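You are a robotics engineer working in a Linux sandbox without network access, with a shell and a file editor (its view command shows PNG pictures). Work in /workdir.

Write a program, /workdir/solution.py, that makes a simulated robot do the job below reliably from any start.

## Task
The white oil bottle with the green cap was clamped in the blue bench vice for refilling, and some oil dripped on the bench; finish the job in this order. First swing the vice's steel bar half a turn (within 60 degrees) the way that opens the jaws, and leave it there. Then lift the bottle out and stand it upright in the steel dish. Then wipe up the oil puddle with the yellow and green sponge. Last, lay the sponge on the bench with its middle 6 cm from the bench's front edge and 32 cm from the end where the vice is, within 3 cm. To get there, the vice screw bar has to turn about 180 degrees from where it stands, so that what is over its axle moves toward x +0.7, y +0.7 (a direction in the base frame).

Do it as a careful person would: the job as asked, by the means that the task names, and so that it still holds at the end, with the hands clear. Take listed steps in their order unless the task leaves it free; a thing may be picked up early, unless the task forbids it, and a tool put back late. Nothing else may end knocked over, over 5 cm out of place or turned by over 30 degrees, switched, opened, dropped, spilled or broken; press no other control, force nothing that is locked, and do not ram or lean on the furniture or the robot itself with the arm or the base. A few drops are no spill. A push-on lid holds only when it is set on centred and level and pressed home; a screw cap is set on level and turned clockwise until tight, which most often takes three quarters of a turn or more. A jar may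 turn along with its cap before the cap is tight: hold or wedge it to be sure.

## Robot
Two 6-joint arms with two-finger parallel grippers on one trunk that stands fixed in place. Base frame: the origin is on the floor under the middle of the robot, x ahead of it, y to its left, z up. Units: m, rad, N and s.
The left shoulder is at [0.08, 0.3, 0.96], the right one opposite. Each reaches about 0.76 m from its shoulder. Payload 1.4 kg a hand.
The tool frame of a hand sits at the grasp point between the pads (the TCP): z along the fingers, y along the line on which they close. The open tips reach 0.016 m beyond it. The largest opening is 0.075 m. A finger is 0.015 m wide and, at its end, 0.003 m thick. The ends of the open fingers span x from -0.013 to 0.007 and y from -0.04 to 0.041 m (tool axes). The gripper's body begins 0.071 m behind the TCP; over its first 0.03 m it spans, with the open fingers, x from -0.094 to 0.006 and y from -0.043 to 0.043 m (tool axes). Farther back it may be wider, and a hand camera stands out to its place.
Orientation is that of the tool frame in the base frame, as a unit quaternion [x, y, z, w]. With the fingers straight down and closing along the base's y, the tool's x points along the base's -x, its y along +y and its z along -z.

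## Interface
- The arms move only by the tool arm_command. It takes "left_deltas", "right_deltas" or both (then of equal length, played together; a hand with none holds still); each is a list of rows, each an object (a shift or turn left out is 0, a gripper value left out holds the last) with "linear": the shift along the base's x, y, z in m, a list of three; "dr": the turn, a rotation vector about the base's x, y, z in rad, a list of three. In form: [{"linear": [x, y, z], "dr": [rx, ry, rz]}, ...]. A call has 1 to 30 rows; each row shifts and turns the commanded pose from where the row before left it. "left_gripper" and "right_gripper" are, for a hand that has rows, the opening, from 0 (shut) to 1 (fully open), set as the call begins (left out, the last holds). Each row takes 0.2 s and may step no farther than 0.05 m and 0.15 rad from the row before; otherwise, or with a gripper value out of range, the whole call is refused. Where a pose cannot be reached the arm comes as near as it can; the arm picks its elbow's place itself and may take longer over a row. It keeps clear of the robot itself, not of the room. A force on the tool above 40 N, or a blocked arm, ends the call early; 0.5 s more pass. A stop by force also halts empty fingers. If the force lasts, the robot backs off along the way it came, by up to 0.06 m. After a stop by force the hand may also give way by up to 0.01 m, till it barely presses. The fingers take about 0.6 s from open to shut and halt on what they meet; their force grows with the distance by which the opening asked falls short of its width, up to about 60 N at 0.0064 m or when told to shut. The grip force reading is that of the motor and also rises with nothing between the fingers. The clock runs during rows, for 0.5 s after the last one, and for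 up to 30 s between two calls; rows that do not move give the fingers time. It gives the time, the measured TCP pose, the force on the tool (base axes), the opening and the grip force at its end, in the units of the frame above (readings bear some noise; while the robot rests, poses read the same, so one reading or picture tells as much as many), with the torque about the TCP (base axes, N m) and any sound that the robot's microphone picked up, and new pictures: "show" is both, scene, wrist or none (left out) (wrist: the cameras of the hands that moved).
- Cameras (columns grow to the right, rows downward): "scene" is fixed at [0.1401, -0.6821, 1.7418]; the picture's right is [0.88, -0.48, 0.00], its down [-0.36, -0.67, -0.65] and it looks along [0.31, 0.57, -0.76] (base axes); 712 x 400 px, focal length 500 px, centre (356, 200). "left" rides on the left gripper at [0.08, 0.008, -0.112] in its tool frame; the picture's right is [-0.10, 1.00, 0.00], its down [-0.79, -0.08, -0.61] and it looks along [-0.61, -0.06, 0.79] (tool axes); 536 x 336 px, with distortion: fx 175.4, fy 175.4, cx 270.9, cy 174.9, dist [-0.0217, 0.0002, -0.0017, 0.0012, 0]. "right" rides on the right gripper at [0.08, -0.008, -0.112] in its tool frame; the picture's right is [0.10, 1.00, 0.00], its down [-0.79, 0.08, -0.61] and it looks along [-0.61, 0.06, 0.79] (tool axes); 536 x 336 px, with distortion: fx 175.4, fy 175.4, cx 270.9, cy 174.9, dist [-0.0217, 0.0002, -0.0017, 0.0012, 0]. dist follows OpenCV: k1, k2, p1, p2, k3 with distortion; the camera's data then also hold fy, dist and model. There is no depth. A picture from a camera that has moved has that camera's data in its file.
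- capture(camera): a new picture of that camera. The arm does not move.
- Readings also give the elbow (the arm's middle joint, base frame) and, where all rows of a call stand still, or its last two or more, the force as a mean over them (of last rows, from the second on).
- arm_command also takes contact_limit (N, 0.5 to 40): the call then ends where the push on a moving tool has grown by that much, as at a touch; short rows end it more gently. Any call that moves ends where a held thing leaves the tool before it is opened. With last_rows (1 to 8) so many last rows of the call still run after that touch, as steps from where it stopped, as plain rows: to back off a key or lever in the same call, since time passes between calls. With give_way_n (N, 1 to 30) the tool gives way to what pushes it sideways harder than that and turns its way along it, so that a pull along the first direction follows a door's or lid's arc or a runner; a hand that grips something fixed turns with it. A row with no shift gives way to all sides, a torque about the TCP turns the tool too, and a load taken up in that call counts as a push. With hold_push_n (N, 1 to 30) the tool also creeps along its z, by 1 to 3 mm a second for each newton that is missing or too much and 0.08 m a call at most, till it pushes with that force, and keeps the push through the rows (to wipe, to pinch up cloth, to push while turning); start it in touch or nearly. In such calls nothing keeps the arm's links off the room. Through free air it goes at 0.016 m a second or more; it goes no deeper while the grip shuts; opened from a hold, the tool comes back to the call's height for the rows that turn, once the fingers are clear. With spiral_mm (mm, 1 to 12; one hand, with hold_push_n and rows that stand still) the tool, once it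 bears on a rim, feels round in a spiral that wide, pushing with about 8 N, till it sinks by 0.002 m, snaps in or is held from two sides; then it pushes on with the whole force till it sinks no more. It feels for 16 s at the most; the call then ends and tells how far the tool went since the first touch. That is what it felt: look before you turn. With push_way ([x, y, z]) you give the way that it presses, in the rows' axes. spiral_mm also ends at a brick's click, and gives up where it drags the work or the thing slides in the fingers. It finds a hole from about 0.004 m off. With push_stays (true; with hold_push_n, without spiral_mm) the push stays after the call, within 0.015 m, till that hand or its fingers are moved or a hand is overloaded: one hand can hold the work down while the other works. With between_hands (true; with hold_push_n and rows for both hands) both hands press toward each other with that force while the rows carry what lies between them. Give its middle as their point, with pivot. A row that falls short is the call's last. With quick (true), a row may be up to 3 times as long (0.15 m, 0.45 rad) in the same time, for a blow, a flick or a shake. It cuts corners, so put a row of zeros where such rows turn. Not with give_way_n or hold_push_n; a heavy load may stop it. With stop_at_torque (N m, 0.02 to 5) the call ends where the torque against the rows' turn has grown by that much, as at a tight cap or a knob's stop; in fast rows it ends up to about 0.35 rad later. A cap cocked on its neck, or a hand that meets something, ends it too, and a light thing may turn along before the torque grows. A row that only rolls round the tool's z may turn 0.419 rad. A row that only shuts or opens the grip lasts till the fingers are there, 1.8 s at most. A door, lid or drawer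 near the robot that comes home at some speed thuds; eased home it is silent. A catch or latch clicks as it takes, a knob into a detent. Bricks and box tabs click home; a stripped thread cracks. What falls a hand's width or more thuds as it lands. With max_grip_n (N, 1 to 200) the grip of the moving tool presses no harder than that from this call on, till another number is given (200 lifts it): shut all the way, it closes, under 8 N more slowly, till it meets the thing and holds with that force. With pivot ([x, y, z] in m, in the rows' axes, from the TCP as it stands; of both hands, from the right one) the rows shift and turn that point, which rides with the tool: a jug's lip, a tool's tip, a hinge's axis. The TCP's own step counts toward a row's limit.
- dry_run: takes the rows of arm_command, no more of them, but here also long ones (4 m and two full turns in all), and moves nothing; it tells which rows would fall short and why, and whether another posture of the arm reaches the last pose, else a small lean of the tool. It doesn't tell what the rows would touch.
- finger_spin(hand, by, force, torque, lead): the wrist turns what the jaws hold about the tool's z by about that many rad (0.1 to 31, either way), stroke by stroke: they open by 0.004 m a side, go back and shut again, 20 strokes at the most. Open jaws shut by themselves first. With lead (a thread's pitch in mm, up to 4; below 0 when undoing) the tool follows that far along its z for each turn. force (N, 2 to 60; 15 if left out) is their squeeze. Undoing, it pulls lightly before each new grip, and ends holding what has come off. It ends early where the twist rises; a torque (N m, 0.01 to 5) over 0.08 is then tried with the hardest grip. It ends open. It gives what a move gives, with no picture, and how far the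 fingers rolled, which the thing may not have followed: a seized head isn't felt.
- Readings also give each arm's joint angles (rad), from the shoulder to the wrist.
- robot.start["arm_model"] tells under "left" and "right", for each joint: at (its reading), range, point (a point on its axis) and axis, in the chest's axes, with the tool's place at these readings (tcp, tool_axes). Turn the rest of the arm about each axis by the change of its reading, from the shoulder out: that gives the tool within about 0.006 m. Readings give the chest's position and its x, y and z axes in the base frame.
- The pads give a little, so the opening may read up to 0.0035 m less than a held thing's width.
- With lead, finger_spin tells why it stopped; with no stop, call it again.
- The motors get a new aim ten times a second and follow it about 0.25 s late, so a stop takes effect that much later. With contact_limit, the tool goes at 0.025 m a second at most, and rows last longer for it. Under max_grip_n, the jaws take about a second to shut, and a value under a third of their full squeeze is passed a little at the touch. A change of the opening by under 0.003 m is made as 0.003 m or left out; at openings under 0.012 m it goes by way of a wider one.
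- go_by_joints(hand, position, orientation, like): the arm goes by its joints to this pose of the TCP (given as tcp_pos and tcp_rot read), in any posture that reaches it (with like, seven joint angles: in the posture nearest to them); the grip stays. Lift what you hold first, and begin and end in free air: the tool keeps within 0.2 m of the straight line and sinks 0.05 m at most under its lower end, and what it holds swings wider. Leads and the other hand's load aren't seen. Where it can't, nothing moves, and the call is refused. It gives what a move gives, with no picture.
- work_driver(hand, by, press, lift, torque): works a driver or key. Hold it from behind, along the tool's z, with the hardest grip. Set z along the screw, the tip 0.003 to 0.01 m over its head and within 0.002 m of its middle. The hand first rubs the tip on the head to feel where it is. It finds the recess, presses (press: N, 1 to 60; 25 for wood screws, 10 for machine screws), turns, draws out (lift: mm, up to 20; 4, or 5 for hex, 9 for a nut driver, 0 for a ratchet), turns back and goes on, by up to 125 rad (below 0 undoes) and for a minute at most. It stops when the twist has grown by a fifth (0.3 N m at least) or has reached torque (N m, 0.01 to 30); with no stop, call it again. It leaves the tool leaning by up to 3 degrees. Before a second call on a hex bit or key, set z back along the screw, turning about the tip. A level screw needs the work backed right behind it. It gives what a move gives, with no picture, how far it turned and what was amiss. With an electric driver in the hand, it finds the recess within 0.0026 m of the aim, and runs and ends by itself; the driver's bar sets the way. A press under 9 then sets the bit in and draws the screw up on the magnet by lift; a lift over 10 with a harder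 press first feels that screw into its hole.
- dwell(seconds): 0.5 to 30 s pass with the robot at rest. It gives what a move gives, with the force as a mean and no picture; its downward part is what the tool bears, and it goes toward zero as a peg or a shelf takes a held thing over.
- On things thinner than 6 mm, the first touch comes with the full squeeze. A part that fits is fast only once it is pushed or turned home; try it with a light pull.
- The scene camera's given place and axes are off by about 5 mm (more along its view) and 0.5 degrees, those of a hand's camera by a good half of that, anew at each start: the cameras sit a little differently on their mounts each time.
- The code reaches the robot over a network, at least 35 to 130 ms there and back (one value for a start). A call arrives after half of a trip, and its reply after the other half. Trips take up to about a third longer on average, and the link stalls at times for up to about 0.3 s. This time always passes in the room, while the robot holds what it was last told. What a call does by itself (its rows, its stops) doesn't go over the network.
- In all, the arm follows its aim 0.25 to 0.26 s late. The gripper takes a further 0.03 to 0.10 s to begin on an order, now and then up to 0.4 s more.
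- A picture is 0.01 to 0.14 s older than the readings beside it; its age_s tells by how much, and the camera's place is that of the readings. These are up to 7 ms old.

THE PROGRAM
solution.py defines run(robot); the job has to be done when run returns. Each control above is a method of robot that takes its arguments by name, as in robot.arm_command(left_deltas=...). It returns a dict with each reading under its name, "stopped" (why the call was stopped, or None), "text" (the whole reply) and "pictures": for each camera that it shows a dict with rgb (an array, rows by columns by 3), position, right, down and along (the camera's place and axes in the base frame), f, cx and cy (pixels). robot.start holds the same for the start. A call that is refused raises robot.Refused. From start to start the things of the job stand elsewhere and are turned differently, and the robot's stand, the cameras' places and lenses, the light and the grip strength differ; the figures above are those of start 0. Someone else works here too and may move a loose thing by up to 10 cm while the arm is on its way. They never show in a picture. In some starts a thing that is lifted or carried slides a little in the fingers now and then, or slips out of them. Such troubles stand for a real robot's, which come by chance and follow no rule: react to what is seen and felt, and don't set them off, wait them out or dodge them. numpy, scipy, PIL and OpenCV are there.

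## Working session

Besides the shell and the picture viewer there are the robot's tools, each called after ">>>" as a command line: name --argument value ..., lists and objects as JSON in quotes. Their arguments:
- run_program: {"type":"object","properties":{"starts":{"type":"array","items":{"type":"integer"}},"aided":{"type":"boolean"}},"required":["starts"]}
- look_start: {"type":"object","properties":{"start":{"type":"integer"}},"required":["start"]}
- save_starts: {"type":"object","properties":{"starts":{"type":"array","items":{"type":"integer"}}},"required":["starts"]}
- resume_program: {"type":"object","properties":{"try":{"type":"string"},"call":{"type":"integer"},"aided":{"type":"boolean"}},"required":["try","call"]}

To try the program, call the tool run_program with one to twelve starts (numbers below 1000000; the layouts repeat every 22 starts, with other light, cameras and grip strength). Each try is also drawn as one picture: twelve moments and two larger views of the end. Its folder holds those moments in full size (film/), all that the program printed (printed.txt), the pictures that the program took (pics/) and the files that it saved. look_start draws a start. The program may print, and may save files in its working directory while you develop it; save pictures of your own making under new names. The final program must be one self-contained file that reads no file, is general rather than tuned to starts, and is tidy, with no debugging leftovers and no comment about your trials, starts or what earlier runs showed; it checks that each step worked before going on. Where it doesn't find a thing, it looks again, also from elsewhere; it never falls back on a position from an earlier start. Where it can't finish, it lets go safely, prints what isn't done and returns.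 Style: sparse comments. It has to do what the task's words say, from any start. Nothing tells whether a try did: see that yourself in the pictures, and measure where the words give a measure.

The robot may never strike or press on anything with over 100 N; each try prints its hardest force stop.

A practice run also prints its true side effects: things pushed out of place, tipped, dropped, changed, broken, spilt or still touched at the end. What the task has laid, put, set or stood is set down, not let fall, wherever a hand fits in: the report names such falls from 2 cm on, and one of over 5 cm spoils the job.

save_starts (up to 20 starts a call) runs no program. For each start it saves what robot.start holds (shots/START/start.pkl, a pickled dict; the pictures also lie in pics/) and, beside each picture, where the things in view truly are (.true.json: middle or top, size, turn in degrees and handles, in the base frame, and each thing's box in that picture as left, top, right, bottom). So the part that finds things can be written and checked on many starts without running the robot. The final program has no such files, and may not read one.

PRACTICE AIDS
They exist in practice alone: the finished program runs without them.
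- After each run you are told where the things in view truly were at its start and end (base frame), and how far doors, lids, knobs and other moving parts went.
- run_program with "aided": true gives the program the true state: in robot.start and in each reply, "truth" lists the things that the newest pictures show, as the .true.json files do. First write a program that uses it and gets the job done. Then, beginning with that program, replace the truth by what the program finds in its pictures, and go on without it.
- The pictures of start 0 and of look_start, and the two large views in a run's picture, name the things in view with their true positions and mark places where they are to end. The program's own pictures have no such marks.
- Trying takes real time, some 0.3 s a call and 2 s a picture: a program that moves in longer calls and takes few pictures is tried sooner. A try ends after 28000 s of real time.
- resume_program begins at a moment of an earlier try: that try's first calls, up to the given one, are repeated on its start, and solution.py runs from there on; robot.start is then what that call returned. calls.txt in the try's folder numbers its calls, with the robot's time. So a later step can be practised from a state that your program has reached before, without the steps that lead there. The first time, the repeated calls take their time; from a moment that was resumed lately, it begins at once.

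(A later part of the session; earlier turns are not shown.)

```bash
cd /workdir && cat dev/p1_head.py dev/p2_vision.py
```

```text
"""Open the vice, stand the oil bottle in the dish, wipe up the oil and lay the sponge down."""

import copy
import itertools

import cv2
import numpy as np
from scipy.spatial.transform import Rotation

UP = np.array([0.0, 0.0, 1.0])
BENCH_Z, BENCH_THICKNESS = 0.88, 0.045

# The bench frame starts on the bench top under the middle of the vice's fixed jaw.
# Its x runs along the front edge away from the vice's end, its y into the bench.
HUB = np.array([0.0, -0.121, 0.046])
BAR_REACH = 0.075
SLOT_FLOOR, JAW_TOP = 0.062, 0.124
BOTTLE_RADIUS, CAP_HEIGHT = 0.023, 0.119
CLAMPED_CAP = np.array([0.0, -0.024, SLOT_FLOOR + CAP_HEIGHT])
DISH_RADIUS, DISH_RIM, DISH_FLOOR = 0.074, 0.042, 0.014
SPONGE = np.array([0.09, 0.06, 0.032])
GOAL_FROM_END, GOAL_FROM_FRONT = 0.32, 0.06
BOTTLE_GRASP, SPONGE_GRASP = 0.113, 0.025


class Failed(Exception):
    """A step could not be done."""


class Slipped(Exception):
    """What a hand held has left it."""


def turn(vector):
    return Rotation.from_rotvec(vector).as_matrix()


def turn_between(start, end):
    return Rotation.from_matrix(end @ start.T).as_rotvec()


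def level(heading):
    return np.array([np.cos(heading), np.sin(heading), 0.0])


def heading_of(vector):
    return np.arctan2(vector[1], vector[0])


def flat_distance(a, b):
    return np.linalg.norm((a - b)[..., :2], axis=-1)


def wrap(angle, period=2 * np.pi):
    return (angle + period / 2) % period - period / 2


def ramp(value, low, high):
    return np.clip((value - low) / (high - low), 0, 1).astype(np.float32)


def attitude(heading, pitch):
    """Tool axes with the fingers pointing `pitch` below `heading` and closing level."""
    z = level(heading) * np.cos(pitch) - UP * np.sin(pitch)
    y = level(heading + np.pi / 2)
    return np.column_stack([np.cross(y, z), y, z])


class Frame:
    """An upright frame: a place and a heading."""

    def __init__(self, origin, yaw=0.0):
        self.origin, self.yaw = np.array(origin, float), yaw
        self.axes = turn(UP * yaw)

    def world(self, points):
        return self.origin + np.asarray(points) @ self.axes.T

    def local(self, points):
        return (np.asarray(points) - self.origin) @ self.axes

    def shifted(self, shift):
        return Frame(self.origin + shift, self.yaw)


# ---------------------------------------------------------------- shapes

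BLUE, GREEN, YELLOW = "blue", "green", "yellow"


def prism(half_width, profile):
    return np.array([(x, y, z) for y, z in profile for x in (-half_width, half_width)])


def block(half_width, y0, y1, z0, z1):
    return prism(half_width, itertools.product((y0, y1), (z0, z1)))


def slab(half_x, half_y, corner, z0, z1):
    outline = [(half_x - corner, half_y), (half_x, half_y - corner)]
    return np.array([(i * x, j * y, z) for x, y in outline
                     for i in (-1, 1) for j in (-1, 1) for z in (z0, z1)])


def drum(*rings):
    """A round convex body from its (radius, height) rings."""
    around = np.linspace(0, 2 * np.pi, 16, endpoint=False)
    return np.array([(r * np.cos(a), r * np.sin(a), z) for r, z in rings for a in around])


# A shape is a list of convex parts, each with its colour.
BOTTLE = [
    (drum((BOTTLE_RADIUS, -CAP_HEIGHT), (BOTTLE_RADIUS, -0.055)), None),
    (drum((BOTTLE_RADIUS, -0.055), (BOTTLE_RADIUS, -0.044)), GREEN),
    (drum((BOTTLE_RADIUS, -0.044), (BOTTLE_RADIUS, -0.036), (0.01, -0.014)), None),
    (drum((0.012, -0.014), (0.012, -0.012)), GREEN),
    (drum((0.01, -0.012), (0.01, -0.008)), None),
    (drum((0.012, -0.008), (0.012, 0.008)), GREEN),
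]
VICE = [
    (slab(0.081, 0.063, 0.016, 0, 0.011) + (0, 0.057, 0), BLUE),
    (block(0.039, 0.011, 0.112, 0.015, 0.067), BLUE),
    (prism(0.039, [(0.01, 0.067), (0.053, 0.067), (0.031, JAW_TOP), (0.01, JAW_TOP)]), BLUE),
    (block(0.069, 0.01, 0.022, 0.097, JAW_TOP), BLUE),
    (block(0.069, 0, 0.01, 0.097, JAW_TOP), None),
    (block(0.02, -0.059, 0.011, 0.026, 0.062), None),
    (block(0.069, -0.059, -0.048, 0.097, JAW_TOP), None),
    (block(0.069, -0.073, -0.059, 0.097, JAW_TOP), BLUE),
    (prism(0.036, [(-0.059, 0.032), (-0.102, 0.032), (-0.102, 0.07), (-0.079, JAW_TOP),
                   (-0.059, JAW_TOP)]), BLUE),
    (drum((0.012, -0.011), (0.012, 0.019))[:, [0, 2, 1]] + HUB, None),
]
BAR = drum((0.004, -BAR_REACH), (0.004, BAR_REACH))
SPONGE_SHAPE = [
    (slab(SPONGE[0] / 2, SPONGE[1] / 2, 0.003, 0, 0.025), YELLOW),
    (slab(SPONGE[0] / 2, SPONGE[1] / 2, 0.003, 0.025, SPONGE[2]), GREEN),
]
DISH = drum((0.066, 0), (DISH_RADIUS + 0.003, DISH_RIM))
FINGER = np.array([(0.007, 0, 0.016), (0.007, 0.003, 0.016), (-0.008, 0, 0.016),
                   (-0.008, 0.003, 0.016), (0.006, 0, -0.065), (0.006, 0.02, -0.065),
                   (-0.01, 0.042, -0.06), (-0.05, 0.04, -0.06), (-0.06, 0, -0.06)])
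PALM = np.array(list(itertools.product((-0.094, 0.006), (-0.046, 0.046), (-0.064, -0.13))))


def placed(shape, frame):
    return [(frame.world(points), colour) for points, colour in shape]


def bottle_parts(cap, eye):
    """The standing bottle from back to front as seen from `eye`."""
    parts = placed(BOTTLE, Frame(cap))
    return sorted(parts, key=lambda part: -abs(part[0][:, 2].mean() - eye[2]))


def vice_parts(bench, eye, bar_angle=None):
    """The vice with the bottle in it, from back to front as seen from `eye`."""
    side = bench.local(eye)[1]
    parts = VICE[1:] + [(points + CLAMPED_CAP, None) for points, _ in BOTTLE]
    if bar_angle is not None:
        parts.append((BAR @ turn((0, np.pi / 2 - bar_angle, 0)).T + HUB, None))
    parts.sort(key=lambda part: -abs(part[0][:, 1].mean() - side))
    return placed(VICE[:1] + parts, bench)


# ---------------------------------------------------------------- seeing

class View:
    """A picture with its camera, its white-balanced colours and what of it is in the clear."""

    def __init__(self, picture):
        self.position = np.array(picture["position"], float)
        self.axes = np.array([picture[key] for key in ("right", "down", "along")], float)
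        self.focal = np.array([picture["f"], picture.get("fy", picture["f"])])
        self.centre = np.array([picture["cx"], picture["cy"]])
        self.dist = np.array(picture.get("dist", np.zeros(5)), float)
        log = np.log(cv2.GaussianBlur(picture["rgb"].astype(np.float32), (0, 0), 0.6) + 8)
        red, blue = log[..., 0] - log[..., 1], log[..., 2] - log[..., 1]
        warmth = cv2.blur(red - blue, (5, 5))
        grey = np.abs(warmth - np.percentile(warmth[warmth > -0.35], 22)) < 0.04
        self.red, self.blue = red - np.median(red[grey]), blue - np.median(blue[grey])
        self.light = log.mean(axis=2)
        self.clear = np.ones_like(self.light)
        self.size = np.array(self.light.shape[::-1])
        self.colours = {
            BLUE: ramp(self.blue - self.red, 0.14, 0.42) * ramp(self.blue, 0.02, 0.12),
            GREEN: ramp(-self.red, 0.03, 0.16) * ramp(-self.blue, -0.02, 0.07),
            YELLOW: ramp(-self.red - self.blue, 0.25, 0.5) * ramp(self.red, -0.14, -0.04),
        }

    def project(self, points):
        local = (np.asarray(points) - self.position) @ self.axes.T
        depth = np.maximum(local[..., 2], 0.01)
        x, y = local[..., 0] / depth, local[..., 1] / depth
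        k1, k2, p1, p2, k3 = self.dist
        rr = np.minimum(x * x + y * y, 6.0)
        gain = 1 + rr * (k1 + rr * (k2 + rr * k3))
        bent = np.stack([x * gain + 2 * p1 * x * y + p2 * (rr + 2 * x * x),
                         y * gain + 2 * p2 * x * y + p1 * (rr + 2 * y * y)], axis=-1)
        return np.clip(bent * self.focal + self.centre, -3000, 3000)

    def on_plane(self, pixel, z):
        """Where the pixel's ray meets the height z, or None."""
        flat = np.array([[(np.asarray(pixel) - self.centre) / self.focal]])
        ray = np.append(cv2.undistortPoints(flat, np.eye(3), self.dist)[0, 0], 1) @ self.axes
        length = (z - self.position[2]) / ray[2]
        return self.position + length * ray if length > 0 else None

    def sample(self, image, points):
        pixels = self.project(points).astype(np.float32)
        rows = pixels.reshape(-1, pixels.shape[-2], 2)
        return cv2.remap(image, rows, None, cv2.INTER_LINEAR).reshape(pixels.shape[:-1])

    def scale_at(self, point):
        """Pixels to a metre."""
        return self.focal[0] / max((point - self.position) @ self.axes[2], 0.05)

    def shifted(self, shift):
        view = copy.copy(self)
        view.position = self.position + shift
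        return view

    def without(self, bodies, margin=3):
        """This view with the outlines of these convex bodies blanked out."""
        view = copy.copy(self)
        view.clear = self.clear.copy()
        for points in bodies:
            if ((points - self.position) @ self.axes[2]).max() > 0.02:
                hull = cv2.convexHull(np.round(self.project(points)).astype(np.int32))
                cv2.fillConvexPoly(view.clear, hull, 0)
                cv2.polylines(view.clear, [hull], True, 0, 2 * margin)
        return view

    def blobs(self, colour, least_area):
        """The middle pixels of the patches of this colour, largest first."""
        mask = (self.colours[colour] * self.clear > 0.5).astype(np.uint8)
        count, _, stats, middles = cv2.connectedComponentsWithStats(mask)
        order = sorted(range(1, count), key=lambda i: -stats[i, cv2.CC_STAT_AREA])
        return [middles[i] for i in order if stats[i, cv2.CC_STAT_AREA] >= least_area]


class Fit:
    """The small shift, and turn about a pivot, that lay a shape over its colours in a view."""

    def __init__(self, view, parts, pivot, shift_spread, turn_spread, capture=0.012):
        self.view, self.parts, self.pivot = view, parts, pivot
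        self.names = sorted({colour for _, colour in parts if colour})
        self.spread = np.r_[shift_spread, turn_spread].astype(float)
        self.motion, self.overlap, self.seen = np.zeros(6), 0.0, 0.0
        middle = np.vstack([points for points, _ in parts]).mean(axis=0)
        self.scale = view.scale_at(middle)
        reach = int(capture * self.scale) + 1
        if self._set_window(reach + 4):
            self._jump(middle, reach)
        blur = max(0.005 * self.scale, 1.0)
        while self._set_window(3 * blur + 3):
            self._descend(blur)
            if blur <= 1.0:
                self._grade()
                break
            blur = max(blur / 2, 1.0)
        self.shift, self.turn = self.motion[:3], self.motion[3:]

    def apparent(self, points, motion=None):
        motion = self.motion if motion is None else motion
        return self.pivot + (points + motion[:3] - self.pivot) @ turn(motion[3:]).T

    def _set_window(self, margin):
        coloured = np.vstack([points for points, colour in self.parts if colour])
        pixels = self.view.project(self.apparent(coloured))
        self.low = np.maximum(pixels.min(axis=0) - margin, 0).astype(int)
        self.high = np.minimum(pixels.max(axis=0) + margin, self.view.size).astype(int)
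        window = np.s_[self.low[1]:self.high[1], self.low[0]:self.high[0]]
        self.clear = self.view.clear[window]
        self.target = np.array([self.view.colours[name][window] for name in self.names])
        return (self.high - self.low).min() > 4

    def _draw(self, motion, fine=3):
        width, height = self.high - self.low
        canvas = np.zeros((len(self.names), height * fine, width * fine), np.uint8)
        for points, colour in self.parts:
            pixels = (self.view.project(self.apparent(points, motion)) - self.low + 0.5) * fine - 0.5
            hull = cv2.convexHull(np.round(pixels * 16).astype(np.int32))
            for layer, name in zip(canvas, self.names):
                cv2.fillConvexPoly(layer, hull, 255 * (name == colour), shift=4)
        return np.array([cv2.resize(layer, (width, height), interpolation=cv2.INTER_AREA)
                         for layer in canvas]) / np.float32(255)

    def _jump(self, middle, reach):
        """Start from the best match within so many pixels."""
        score = 0
        for drawn, target in zip(self._draw(self.motion), self.target):
            near = cv2.dilate(drawn, np.ones((9, 9), np.uint8))
            for image, kernel in ((target, 2 * drawn - near), (1, -0.3 * drawn)):
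                score += cv2.matchTemplate(np.pad(image * self.clear, reach), kernel, cv2.TM_CCORR)
        jump = np.array(cv2.minMaxLoc(score)[3]) - reach
        slopes = (self.view.project(middle + 0.01 * np.diag(self.spread[:3])) - self.view.project(middle)) / 0.01
        self.motion[:3] = self.spread[:3] * np.linalg.lstsq(slopes.T, jump, rcond=0.05)[0]

    def _residual(self, motion, blur):
        stride = int(blur)
        error = (self._draw(motion) - self.target) * self.clear
        return np.concatenate([cv2.GaussianBlur(layer, (0, 0), blur)[::stride, ::stride].ravel()
                               for layer in error])

    def _descend(self, blur, noise=0.6):
        free = np.flatnonzero(self.spread)
        steps = np.repeat([1.0, 10.0], 3) * max(0.8, blur / 3) / self.scale
        prior = np.diag((noise / self.spread[free]) ** 2)
        for _ in range(6):
            residual = self._residual(self.motion, blur)
            slopes = np.array([(self._residual(self.motion + steps * (np.arange(6) == i), blur)
                                - residual) / steps[i] for i in free])
            weighted = slopes / (1 + (residual / 0.6) ** 2)
            change = -np.linalg.solve(weighted @ slopes.T + prior,
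                                      weighted @ residual + prior @ self.motion[free])
            self.motion[free] += change
            if np.abs(change / steps[free]).max() < 0.1:
                break

    def _grade(self):
        drawn = self._draw(self.motion)
        near = cv2.dilate(drawn.max(axis=0), np.ones((7, 7), np.uint8)) * self.clear
        union = (np.maximum(drawn, self.target) * near).sum()
        self.overlap = (np.minimum(drawn, self.target) * near).sum() / max(union, 20)
        self.seen = (drawn * self.clear).sum() / max(drawn.sum(), 1)


def fit_upright(view, parts, frame, swivel=0.3):
    """Slide and swivel a standing shape into place; gives its frame and the overlap."""
    fit = Fit(view, parts, frame.origin, (0.03, 0.03, 0), (0, 0, swivel))
    return Frame(fit.apparent(frame.origin), frame.yaw + fit.turn[2]), fit.overlap


def within_reach(point):
    return point is not None and point[0] > 0 and np.hypot(point[0], abs(point[1]) - 0.3) < 0.95


def find_vice(view):
    """The bench frame, from the blue vice with the bottle in it."""
    blue = np.array([(x, y, z) for x in (-0.025, 0.025) for y, z in
                     ((0.1, 0.067), (0.065, 0.067), (0.025, 0.12), (-0.07, 0.12), (-0.088, 0.085))]
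                    + [(x, y, z) for x in (-0.058, 0.058) for y, z in
                       ((0.05, 0.015), (0.016, JAW_TOP), (-0.066, JAW_TOP))])
    probes = np.vstack([blue, CLAMPED_CAP, CLAMPED_CAP - 0.03 * UP])
    blur = {name: cv2.GaussianBlur(view.colours[name], (0, 0), 1.5) for name in (BLUE, GREEN)}
    grid = np.array([(x, y, 0) for x, y in itertools.product(np.arange(-0.13, 0.131, 0.01), repeat=2)])
    best, best_overlap = None, 0.6
    for pixel in view.blobs(BLUE, 60)[:8]:
        spot = view.on_plane(pixel, BENCH_Z + 0.07)
        if not within_reach(spot):
            continue
        origins, guesses = grid + (spot[0], spot[1], BENCH_Z), []
        for yaw in np.radians(np.arange(-180, 180, 10)):
            points = origins[:, None] + probes @ turn(UP * yaw).T
            hits, green = view.sample(blur[BLUE], points), view.sample(blur[GREEN], points)
            score = hits[:, :-2].mean(axis=1) - 0.3 * hits[:, -2:].mean(axis=1) + 0.3 * green[:, -2]
            guesses.append((score.max(), Frame(origins[score.argmax()], yaw)))
        for score, guess in sorted(guesses, key=lambda item: -item[0])[:3]:
            if score > 0.45:
                frame, overlap = fit_upright(view, vice_parts(guess, view.position), guess)
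                cap = frame.world([CLAMPED_CAP])
                capped = view.sample(np.maximum(blur[GREEN], 1 - view.clear), cap)[0] > 0.25
                if overlap > best_overlap and (capped or overlap > 0.8):
                    best, best_overlap = frame, overlap
    return best


def find_bench(view):
    """The bench frame set square to the front edge, and that edge's y in it."""
    vice = find_vice(view)
    if vice is None:
        return None
    ys = np.arange(-0.03, 0.0301, 0.001)
    rims = (0, -BENCH_THICKNESS) if vice.local(view.position)[1] < 0 else (0,)

    def steps(frame, z):
        grid = bench_grid(frame, z, 0.001, x=(0.1, 0.9), y=(ys[0], ys[-1] + 1e-4))[:, ::6]
        known = view.sample(view.clear, grid).min(axis=0) > 0.9
        if known.sum() < 20:
            return 0
        return sum(np.abs(np.median(np.gradient(view.sample(image, grid)[:, known], axis=0), axis=1))
                   for image in (view.light, view.red - view.blue))

    swings = np.radians(np.arange(-7, 7.01, 0.25))
    frames = [Frame(vice.origin, vice.yaw + swing) for swing in swings]
    score = np.array([sum(steps(frame, z) for z in rims) * np.exp(-(ys / 0.014) ** 2 - (swing / 0.14) ** 2)
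                      for frame, swing in zip(frames, swings)])
    if score.max() < 0.015:
        return None
    which, where = np.unravel_index(score.argmax(), score.shape)
    square = frames[which]
    bench, _ = fit_upright(view, vice_parts(square, view.position), square, swivel=0)
    return bench, ys[where] - square.local(bench.origin)[1]


def find_bench_end(view, bench, fit):
    """The x at which the wood of the bench's front face ends beside the vice."""
    xs = np.arange(0, -0.5, -0.002)
    points = fit.apparent(bench.world([[(x, 0, z) for x in xs] for z in (-0.012, -0.02, -0.028)]))
    wood = np.median(view.sample(view.red - view.blue, points), axis=0) > 0.17
    known = view.sample(view.clear, points).min(axis=0) > 0.9
    for i in range(12, len(xs) - 8):
        if known[i - 8:i + 8].all() and wood[i - 8:i].all() and not wood[i:i + 8].any():
            return xs[i] + 0.001
    return None


def find_bar(view, bench, fit):
    """The bar's angle from the bench's x towards up, modulo half a turn: a grey strip through the hub."""
    angles = np.radians(np.arange(0, 180, 1.5))
    radii = np.linspace(0.024, BAR_REACH - 0.009, 12)
    along = np.column_stack([np.cos(angles), 0 * angles, np.sin(angles)])[:, None, None]
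    across = np.column_stack([-np.sin(angles), 0 * angles, np.cos(angles)])[:, None, None]
    offsets = np.arange(-0.017, 0.0171, 0.001)
    strip = HUB + along * np.r_[radii, -radii][:, None, None] + across * offsets[:, None]

    def read(image, shift=0.0):
        points = bench.world(strip + shift).reshape(-1, 3)
        return view.sample(image, fit.apparent(points).reshape(strip.shape))

    def slope(direction):
        return sum(np.abs(read(image, 0.001 * direction) - read(image, -0.001 * direction))
                   for image in (view.light, view.red - view.blue))

    edge = ramp(slope(across) - slope(along), 0.03, 0.25)
    warmth, clear = read(view.red - view.blue), read(view.clear) > 0.9
    steel = ramp(warmth, -0.4, -0.2) * ramp(warmth, 0.4, 0.25)
    scores = []
    for k in range(5, len(offsets) - 5):
        sides = np.sqrt(edge[..., k - 5:k - 1].max(axis=2) * edge[..., k + 2:k + 6].max(axis=2))
        known = clear[..., k - 5:k + 6].all(axis=2)
        score = (sides * steel[..., k] * known).sum(axis=1) / np.maximum(known.sum(axis=1), 14)
        scores.append((score + np.roll(score, 1) + np.roll(score, -1)) / 3 - (offsets[k] / 0.04) ** 2)
    score = np.max(scores, axis=0)
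    find_bar.score = score  #DEV
    return angles[score.argmax()] if score.max() > 0.5 else None


def bench_grid(bench, z, step, x=(-0.1, 0.9), y=(-0.06, 0.42)):
    across, deep = np.meshgrid(np.arange(*x, step), np.arange(*y, step))
    return bench.world(np.dstack([across, deep, np.full_like(across, z)]))


def find_dish(view, bench, step=0.003):
    """The place under the dish's middle: a colourless disc with warm wood all round."""
    grid = bench_grid(bench, DISH_RIM, step)
    known = view.sample(view.clear, grid) * ramp(view.sample(view.light, grid), 3.0, 3.5)
    warmth = view.sample(view.red - view.blue, grid)
    steel = (ramp(-warmth, -0.26, -0.16) * ramp(warmth, -0.25, -0.1)
             * ramp(view.sample(view.red + view.blue, grid), -0.25, -0.15))
    wood = ramp(warmth, 0.16, 0.26)
    reach = int(0.095 / step)
    radius = np.hypot(*np.mgrid[-reach:reach + 1, -reach:reach + 1]) * step

    def share(image, inner, outer):
        ring = ((radius >= inner) & (radius < outer)).astype(np.float32)
        total = cv2.filter2D(known, -1, ring, borderType=cv2.BORDER_CONSTANT)
        hits = cv2.filter2D(image * known, -1, ring, borderType=cv2.BORDER_CONSTANT)
        return hits / np.maximum(total, 0.45 * ring.sum())

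    score = (share(steel, 0, DISH_RADIUS) * share(steel, 0.058, DISH_RADIUS)
             * share(wood, DISH_RADIUS + 0.002, 0.092))
    if score.max() < 0.68:
        return None
    return grid[np.unravel_index(score.argmax(), score.shape)] - DISH_RIM * UP


def find_sponge(view, bench):
    """The frame of the sponge's underside, x along its length."""
    best, best_overlap = None, 0.6
    for pixel in view.blobs(GREEN, 60)[:5]:
        spot = view.on_plane(pixel, bench.origin[2] + SPONGE[2])
        if not within_reach(spot) or bench.local(spot)[1] < -0.04:
            continue
        for yaw in np.radians([0, 45, 90, 135]):
            guess = Frame(spot - SPONGE[2] * UP, yaw)
            frame, overlap = fit_upright(view, placed(SPONGE_SHAPE, guess), guess)
            if overlap > best_overlap:
                best, best_overlap = frame, overlap
    return best


def shows_bottle(view, cap):
    """Whether a white shoulder shows there between a dark cap and a dark band."""
    facing = np.array([level(heading_of(view.position - cap) + a) for a in np.linspace(-0.5, 0.5, 5)])

    def read(image, radius, height):
        return np.median(view.sample(image, cap + radius * facing + height * UP))

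    clear, light, warmth = (read(image, 0.018, -0.028) for image in (view.clear, view.light, view.red - view.blue))
    band = min(read(view.light, BOTTLE_RADIUS, height) for height in (-0.046, -0.05, -0.054))
    return clear > 0.9 and warmth < 0.2 and light > max(read(view.light, 0.012, 0.002), band) + 0.35


def footing(bench, dish, point):
    """How high the bottle's foot is when it stands there: in the vice, on a jaw, in the dish or on the bench."""
    x, y, _ = bench.local(point) - CLAMPED_CAP
    if abs(x) < 0.04 and abs(y) < 0.02:
        return SLOT_FLOOR
    if abs(x) < 0.08 and abs(y) < 0.065:
        return JAW_TOP
    if flat_distance(point, dish) < DISH_RADIUS:
        return DISH_FLOOR
    return 0 if bench.local(point)[1] > 0 else None


def find_bottle(view, bench, dish):
    """The cap of the standing bottle."""
    best, best_overlap = None, 0.45
    for pixel, foot in itertools.product(view.blobs(GREEN, 15)[:8], (SLOT_FLOOR, DISH_FLOOR, 0, JAW_TOP)):
        cap = view.on_plane(pixel, BENCH_Z + foot + CAP_HEIGHT)
        if within_reach(cap) and footing(bench, dish, cap) == foot:
            frame, overlap = fit_upright(view, bottle_parts(cap, view.position), Frame(cap))
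            if overlap > best_overlap and shows_bottle(view, frame.origin):
                best, best_overlap = frame.origin, overlap + 0.1
    note('find_bottle', best, best_overlap)  #DEV
    return best


def find_oil(view, grid, cell):
    """Which of the bench's points are yellower than its wood, and which are in sight at all."""
    strong = sum(view.colours.values())
    clear = view.clear * (cv2.dilate(strong, np.ones((7, 7), np.uint8)) < 0.6)
    known = view.sample(clear.astype(np.float32), grid) > 0.9
    red, blue, light = (view.sample(image, grid) for image in (view.red, view.blue, view.light))
    warm = known & (red - blue > 0.2)
    if warm.sum() < 200:
        return np.zeros_like(known), np.zeros_like(known)
    warm &= light > np.median(light[warm]) - 0.6
    tint = (np.median((red + blue)[warm]) - red - blue) * warm
    find_oil.tint = tint  #DEV
    oil = (cv2.GaussianBlur(tint, (0, 0), 1.0) > 0.075) & warm
    count, labels, stats, _ = cv2.connectedComponentsWithStats(oil.astype(np.uint8))
    patches = [i for i in range(1, count) if stats[i, cv2.CC_STAT_AREA] * cell ** 2 > 8e-5]
    return np.isin(labels, patches), known


def finger_symmetry(view, position, axes, shifts):
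    """How well the open fingers mirror each other about each of these shifts along the tool's y."""
    ys, zs = np.meshgrid(np.arange(0.032, 0.058, 0.0005), np.arange(-0.03, 0.0121, 0.001))

    def slope(across):
        points = position + np.dstack([0 * zs, across, zs]) @ axes.T
        return np.tanh(np.gradient(view.sample(view.light, points), axis=1) / 0.05)

    return np.array([(slope(shift + ys) * slope(shift - ys)).mean() for shift in shifts])


def largest_patch(mask, cells=4):
    """The part of the mask that holds most of it, bridging gaps of twice that many cells."""
    kernel = cv2.getStructuringElement(cv2.MORPH_ELLIPSE, (2 * cells + 1, 2 * cells + 1))
    _, labels = cv2.connectedComponents(cv2.dilate(mask.astype(np.uint8), kernel))
    return mask & (labels == np.bincount(labels[mask], minlength=1).argmax())
```

```bash
cd /workdir && cat dev/p3_arm.py dev/build.sh
```

```text
# ---------------------------------------------------------------- moving

SHOULDER_OUT, UPPER_ARM, FOREARM, FOREARM_KINK = 0.02, 0.264, 0.2522, 0.24
WRIST, TOOL_LENGTH, TOOL_OFFSET = 0.0739, 0.1664, 0.044
CAMERA = np.array([0.08, 0.0, -0.112])
MOUNT_SHIFTS = np.arange(-0.008, 0.0081, 0.0005)
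BALL = np.array([p / np.linalg.norm(p) for p in itertools.product((-1, 0, 1), repeat=3) if any(p)])


def leaning(heading, tilt):
    return level(heading) * np.sin(tilt) + UP * np.cos(tilt)


class Arm:
    """One arm. Its joints give, so what matters is steered by the measured pose."""

    def __init__(self, robot, name):
        self.robot, self.name = robot, name
        model = robot.start["arm_model"][name]
        chest = np.array(robot.start["chest position"])
        self.base = chest + (*model["point"][0][:2], model["point"][1][2])
        self.limits = np.array(model["range"])[[1, 3, 4, 6], 1]
        self.load = []
        self.mount_scores = -0.02 * (MOUNT_SHIFTS / 0.005) ** 2
        self._read(robot.start)
        self.aim = self.position, self.axes

    def _read(self, reply):
        self.position = np.array(reply[self.name + "_tcp_pos"])
        self.axes = Rotation.from_quat(reply[self.name + "_tcp_rot"]).as_matrix()
        self.gap = reply[self.name + "_finger_gap"]
        self.reply = reply  #DEV

    def heading_to(self, point):
        return heading_of(point - self.base)

    def joints(self, position, axes):
        """Joint angles for a pose, and whether it can be reached with something to spare."""
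        wrist = position - TOOL_LENGTH * axes[:, 2] - TOOL_OFFSET * axes[:, 0] - self.base
        swing = heading_of(wrist)
        side = level(swing + np.pi / 2)
        yaw = np.arcsin(np.clip(axes[:, 2] @ side, -1, 1))
        tilt = np.arctan2(axes[:, 2] @ level(swing), axes[2, 2]) % (2 * np.pi)
        unrolled = side * np.cos(yaw) - leaning(swing, tilt) * np.sin(yaw)
        roll = np.arctan2(np.cross(unrolled, axes[:, 1]) @ axes[:, 2], unrolled @ axes[:, 1])
        out = np.hypot(wrist[0], wrist[1]) - SHOULDER_OUT - WRIST * np.sin(tilt)
        rise = wrist[2] - WRIST * np.cos(tilt)
        span = np.hypot(out, rise)
        bend = np.arccos(np.clip((span ** 2 - UPPER_ARM ** 2 - FOREARM ** 2)
                                 / (2 * UPPER_ARM * FOREARM), -1, 1))
        shoulder = np.arctan2(out, rise) - np.arctan2(FOREARM * np.sin(bend),
                                                      UPPER_ARM + FOREARM * np.cos(bend))
        pitch = tilt - shoulder - bend - FOREARM_KINK
        spare = self.limits - np.abs([shoulder, bend + FOREARM_KINK, pitch, roll])
        fine = (spare.min() > 0.08 and abs(yaw) < 1.35 and abs(swing) < 2.3
                and span < UPPER_ARM + FOREARM - 0.007)
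        return np.array([swing, shoulder, bend, pitch, yaw, roll]), fine

    def reaches(self, positions, axes):
        return all(self.joints(position, axes)[1] for position in positions)

    def strain(self, position, axes):
        """How much straighter the elbow is there than it should be to steer well."""
        return max(0.6 - self.joints(position, axes)[0][2], 0)

    def chain(self, joints):
        """The points from shoulder to wrist, the TCP and the tool's axes at these angles."""
        swing, shoulder, bend, pitch, yaw, roll = joints
        tilt = shoulder + bend + FOREARM_KINK + pitch
        points = self.base + np.cumsum([SHOULDER_OUT * level(swing),
                                        UPPER_ARM * leaning(swing, shoulder),
                                        FOREARM * leaning(swing, shoulder + bend),
                                        WRIST * leaning(swing, tilt)], axis=0)
        side, ahead = level(swing + np.pi / 2), leaning(swing, tilt)
        z = ahead * np.cos(yaw) + side * np.sin(yaw)
        y = side * np.cos(yaw) - ahead * np.sin(yaw)
        y = y * np.cos(roll) + np.cross(z, y) * np.sin(roll)
        axes = np.column_stack([np.cross(y, z), y, z])
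        return points, points[-1] + TOOL_LENGTH * z + TOOL_OFFSET * axes[:, 0], axes

    def balls(self):
        """Centres (tool frame) and radii of balls that cover the hand and its load."""
        half = self.gap / 2
        balls = [((x, side * (half + y), z), radius) for side in (-1, 1) for x, y, z, radius in
                 ((-0.002, 0, 0.006, 0.011), (-0.01, 0.006, -0.025, 0.018), (-0.02, 0.016, -0.055, 0.026))]
        balls += [((-0.044, 0, -0.09), 0.058), ((-0.044, 0, -0.166), 0.045),
                  (CAMERA, 0.018), ((0.03, 0, -0.125), 0.014)] + self.load
        return np.array([centre for centre, _ in balls], float), np.array([r for _, r in balls])

    def gripper_outline(self, position, axes, with_load=True):
        fingers = [(FINGER + (0, self.gap / 2, 0)) * (1, side, 1) for side in (-1, 1)]
        load = [centre + 1.2 * radius * BALL for centre, radius in self.load if with_load]
        return [position + points @ axes.T for points in fingers + [PALM] + load]

    def outline(self, pose=None):
        """Convex bodies that cover the whole arm, for telling what it hides."""
        position, axes = pose or (self.position, self.axes)
        points = self.chain(self.joints(position, axes)[0])[0]
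        palm, camera = position + axes @ (-0.044, 0, -0.09), position + axes @ CAMERA
        links = [(points[0], points[1], 0.055), (points[1], points[2], 0.06),
                 (points[2], points[3], 0.05), (points[3], palm, 0.045), (camera, palm, 0.018),
                 (points[3], points[3] - 0.075 * axes[:, 0], 0.04)]
        return ([np.vstack([a + r * BALL, b + r * BALL]) for a, b, r in links]
                + self.gripper_outline(position, axes))

    def _rows(self, poses, pace, swing_pace):
        rows = []
        for (start, start_axes), (end, end_axes) in zip([self.aim] + poses, poses):
            shift, swing = end - start, turn_between(start_axes, end_axes)
            count = int(max(np.linalg.norm(shift) / pace, np.linalg.norm(swing) / swing_pace)) + 1
            rows += [{"linear": (shift / count).tolist(), "dr": (swing / count).tolist()}] * count
        return rows

    def can_follow(self, poses):
        """Whether the arm gets through these poses without meeting the robot or its own limits."""
        picked = np.unique(np.linspace(0, len(poses) - 1, 25).round().astype(int))
        rows = self._rows([poses[i] for i in picked], 1.0, np.pi)
        return "every row is in reach" in self.robot.dry_run(**{self.name + "_deltas": rows})["text"]

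    def follow(self, poses, pace=0.03, **options):
        """Lead the commanded pose through these poses; False if the robot stopped on the way."""
        rows, lead = self._rows(poses, pace, 0.13), self.lead()
        self.aim = poses[-1]
        for first in range(0, len(rows), 30):
            reply = self.robot.arm_command(**{self.name + "_deltas": rows[first:first + 30]}, **options)
            self._read(reply)
            if reply["stopped"]:
                note('STOPPED', reply['stopped'])  #DEV
                self.aim = self.position, self.axes
            if self.load and (self.gap < 0.008 or "left the tool" in str(reply["stopped"])):
                note('SLIPPED', self.position, self.gap)  #DEV
                self.load, self.aim = [], (self.position, self.axes)
                raise Slipped
            if reply["stopped"]:
                return False
            if "out of reach" in reply["text"]:
                note('SHORT', [v for k, v in reply.items() if 'out of reach' in k])  #DEV
                self.aim = self.position + lead, self.axes
                break
        trace(self)  #DEV
        return True

    def move(self, position, axes=None, pace=0.02):
        return self.follow([(position, self.aim[1] if axes is None else axes)], pace)

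    def nudge(self, shift, axes=None, pace=0.012):
        """Shift the command, and turn it by what the tool lacks of `axes`."""
        swing = np.eye(3) if axes is None else axes @ self.axes.T
        return self.follow([(self.aim[0] + shift, swing @ self.aim[1])], pace)

    def lead(self):
        """How far the command is ahead of the tool; it grows with what the tool pushes on."""
        return self.aim[0] - self.position

    def settle(self, position, axes, tolerance=0.002, pace=0.012):
        """Bring the measured pose to this one; False if something is in the way."""
        for _ in range(7):
            if not self.nudge(position - self.position, axes, pace):
                return False
            if np.linalg.norm(position - self.position) < tolerance:
                return True
            if np.linalg.norm(self.lead()) > 0.03:
                break
        return np.linalg.norm(position - self.position) < 2 * tolerance + 0.002

    def glide(self, position, axes, stride=0.008):
        """Go straight there in short steps, each of which makes up for the last one's error."""
        count = int(np.linalg.norm(position - self.position) / stride) + 1
        points = np.linspace(self.position, position, count + 1)[1:-1]
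        return (all(self.nudge(point - self.position, axes) for point in points)
                and self.settle(position, axes, 0.003))

    def grip(self, opening, force=None):
        options = {self.name + "_gripper": opening}
        if force:
            options["max_grip_n"] = force
        self.follow([self.aim] * 3, **options)

    def release(self):
        """Ease off, open and draw back."""
        self.nudge(UP * (-self.lead()[2] - 0.005))
        self.load = []
        self.grip(1)
        self.move(self.position - 0.06 * self.axes[:, 2] + 0.02 * UP, self.axes, pace=0.012)

    def touch_down(self, spot, axes, depth=0.03):
        """Lower to the spot and on until the tool stops following; gives how far above it that was."""
        self.settle(spot + 0.012 * UP, axes, 0.004, pace=0.008)
        stalls = 0
        while self.position[2] > spot[2] - depth and stalls < 2:
            before = self.position[2]
            self.nudge(np.r_[spot[:2] - self.position[:2], -0.005], axes, pace=0.003)
            stalled = before - self.position[2] < 0.0022 and self.lead()[2] < -0.008
            stalls = stalls + 1 if stalled else 0
        return self.position[2] - spot[2]

    def look(self, at_load=False):
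        """The hand's view, with the camera set sideways to where the open fingers show it to sit."""
        view = View(self.robot.capture(camera=self.name)["pictures"][self.name])
        if self.gap > 0.07:
            self.mount_scores += finger_symmetry(view, self.position, self.axes, MOUNT_SHIFTS)
        view = view.shifted(-MOUNT_SHIFTS[self.mount_scores.argmax()] * self.axes[:, 1])
        return view.without(self.gripper_outline(self.position, self.axes, not at_load))


class Room:
    """What the hands must keep clear of: upright blocks with rounded outlines, in the bench frame."""

    FIXED = [((-0.16, 0, -0.3), (2.0, 0.8, 0), 0), ((-0.08, 0, 0), (0.08, 0.116, 0.07), 0),
             ((-0.07, -0.08, 0.095), (0.07, 0.035, JAW_TOP), 0),
             ((-0.036, -0.135, 0.025), (0.036, 0.055, JAW_TOP), 0),
             ((-0.08, -0.127, -0.035), (0.08, -0.115, 0.127), 0)]
    CLUTTER = [((-0.16, 0, -0.3), (2.0, 0.8, 0.06), 0)]

    def __init__(self, bench, things):
        self.bench, self.blocks = bench, list(self.FIXED)
        for place, radius, top in things:
            x, y, _ = bench.local(place)
            self.blocks.append(((x, y, 0), (x, y, top), radius))

    def clearance(self, arm, poses, blocks=None):
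        centres, radii = arm.balls()
        points = self.bench.local([position + centres @ axes.T for position, axes in poses])
        gaps = []
        for low, high, radius in blocks or self.blocks:
            outside = np.maximum(np.array(low) - points, points - np.array(high))
            flat = outside[..., :2]
            sideways = np.linalg.norm(np.maximum(flat, 0), axis=-1) + np.minimum(flat.max(axis=-1), 0)
            gaps.append((np.maximum(sideways - radius, outside[..., 2]) - radii).min(axis=1))
        return np.min(gaps, axis=0)

    def route(self, arm, position, axes):
        """Poses that lead there: a straight way out, a swing of the joints, a straight way in."""
        def detours(end, end_axes):
            inward = -level(arm.heading_to(end))
            shifts = [0 * UP] + [UP * h for h in (0.05, 0.1, 0.16)]
            shifts += [way * 0.06 + UP * h for way in (inward, -self.bench.axes[:, 1]) for h in (0.03, 0.1)]
            return [end + s for s in shifts if not s.any() or arm.reaches([end + s], end_axes)]

        def line(start, end, line_axes):
            count = int(np.linalg.norm(end - start) / 0.025) + 1
            return [(point, line_axes) for point in np.linspace(start, end, count + 1)[1:]]

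        routes = []
        for out, into in itertools.product(detours(arm.position, arm.axes), detours(position, axes)):
            first, last = arm.joints(out, arm.axes)[0], arm.joints(into, axes)[0]
            count = int(max(np.abs(last - first).max() / 0.09, np.linalg.norm(into - out) / 0.028)) + 1
            poses = (line(arm.position, out, arm.axes)
                     + [arm.chain(q)[1:] for q in np.linspace(first, last, count + 1)[1:]]
                     + line(into, position, axes))
            steps = np.linalg.norm(np.diff([arm.position] + [p for p, _ in poses], axis=0), axis=1)
            clearance = self.clearance(arm, poses)
            near = np.maximum(0.04 - clearance, 0) / 0.04
            low = np.maximum(0.03 - self.clearance(arm, poses, self.CLUTTER), 0) / 0.06
            routes.append(((steps + 0.005) @ (1 + 60 * near ** 2 + 4 * low), clearance.min(), poses))
        routes.sort(key=lambda route: route[0])
        safe = [poses for _, clearance, poses in routes if clearance > min(routes[0][1] - 0.002, 0.012)]
        best = next((poses for poses in safe[:30] if arm.can_follow(poses)), safe[0])
        note('route', arm.name, len(best), 'clear', self.clearance(arm, best).min().round(3), 'CHOICE %d' % [p is best for p in safe].index(True) if best is not safe[0] else '')  #DEV
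        return best
cd /workdir
if [ "$1" = final ]; then cat dev/p1_head.py dev/p2_vision.py dev/p3_arm.py dev/p4_job.py | grep -v '#DEV' > solution.py
else cat dev/p1_head.py dev/p2_vision.py dev/p3_arm.py dev/p4_job.py dev/p9_dev.py > solution.py; fi
python3 -c "import ast;ast.parse(open('solution.py').read())"
```

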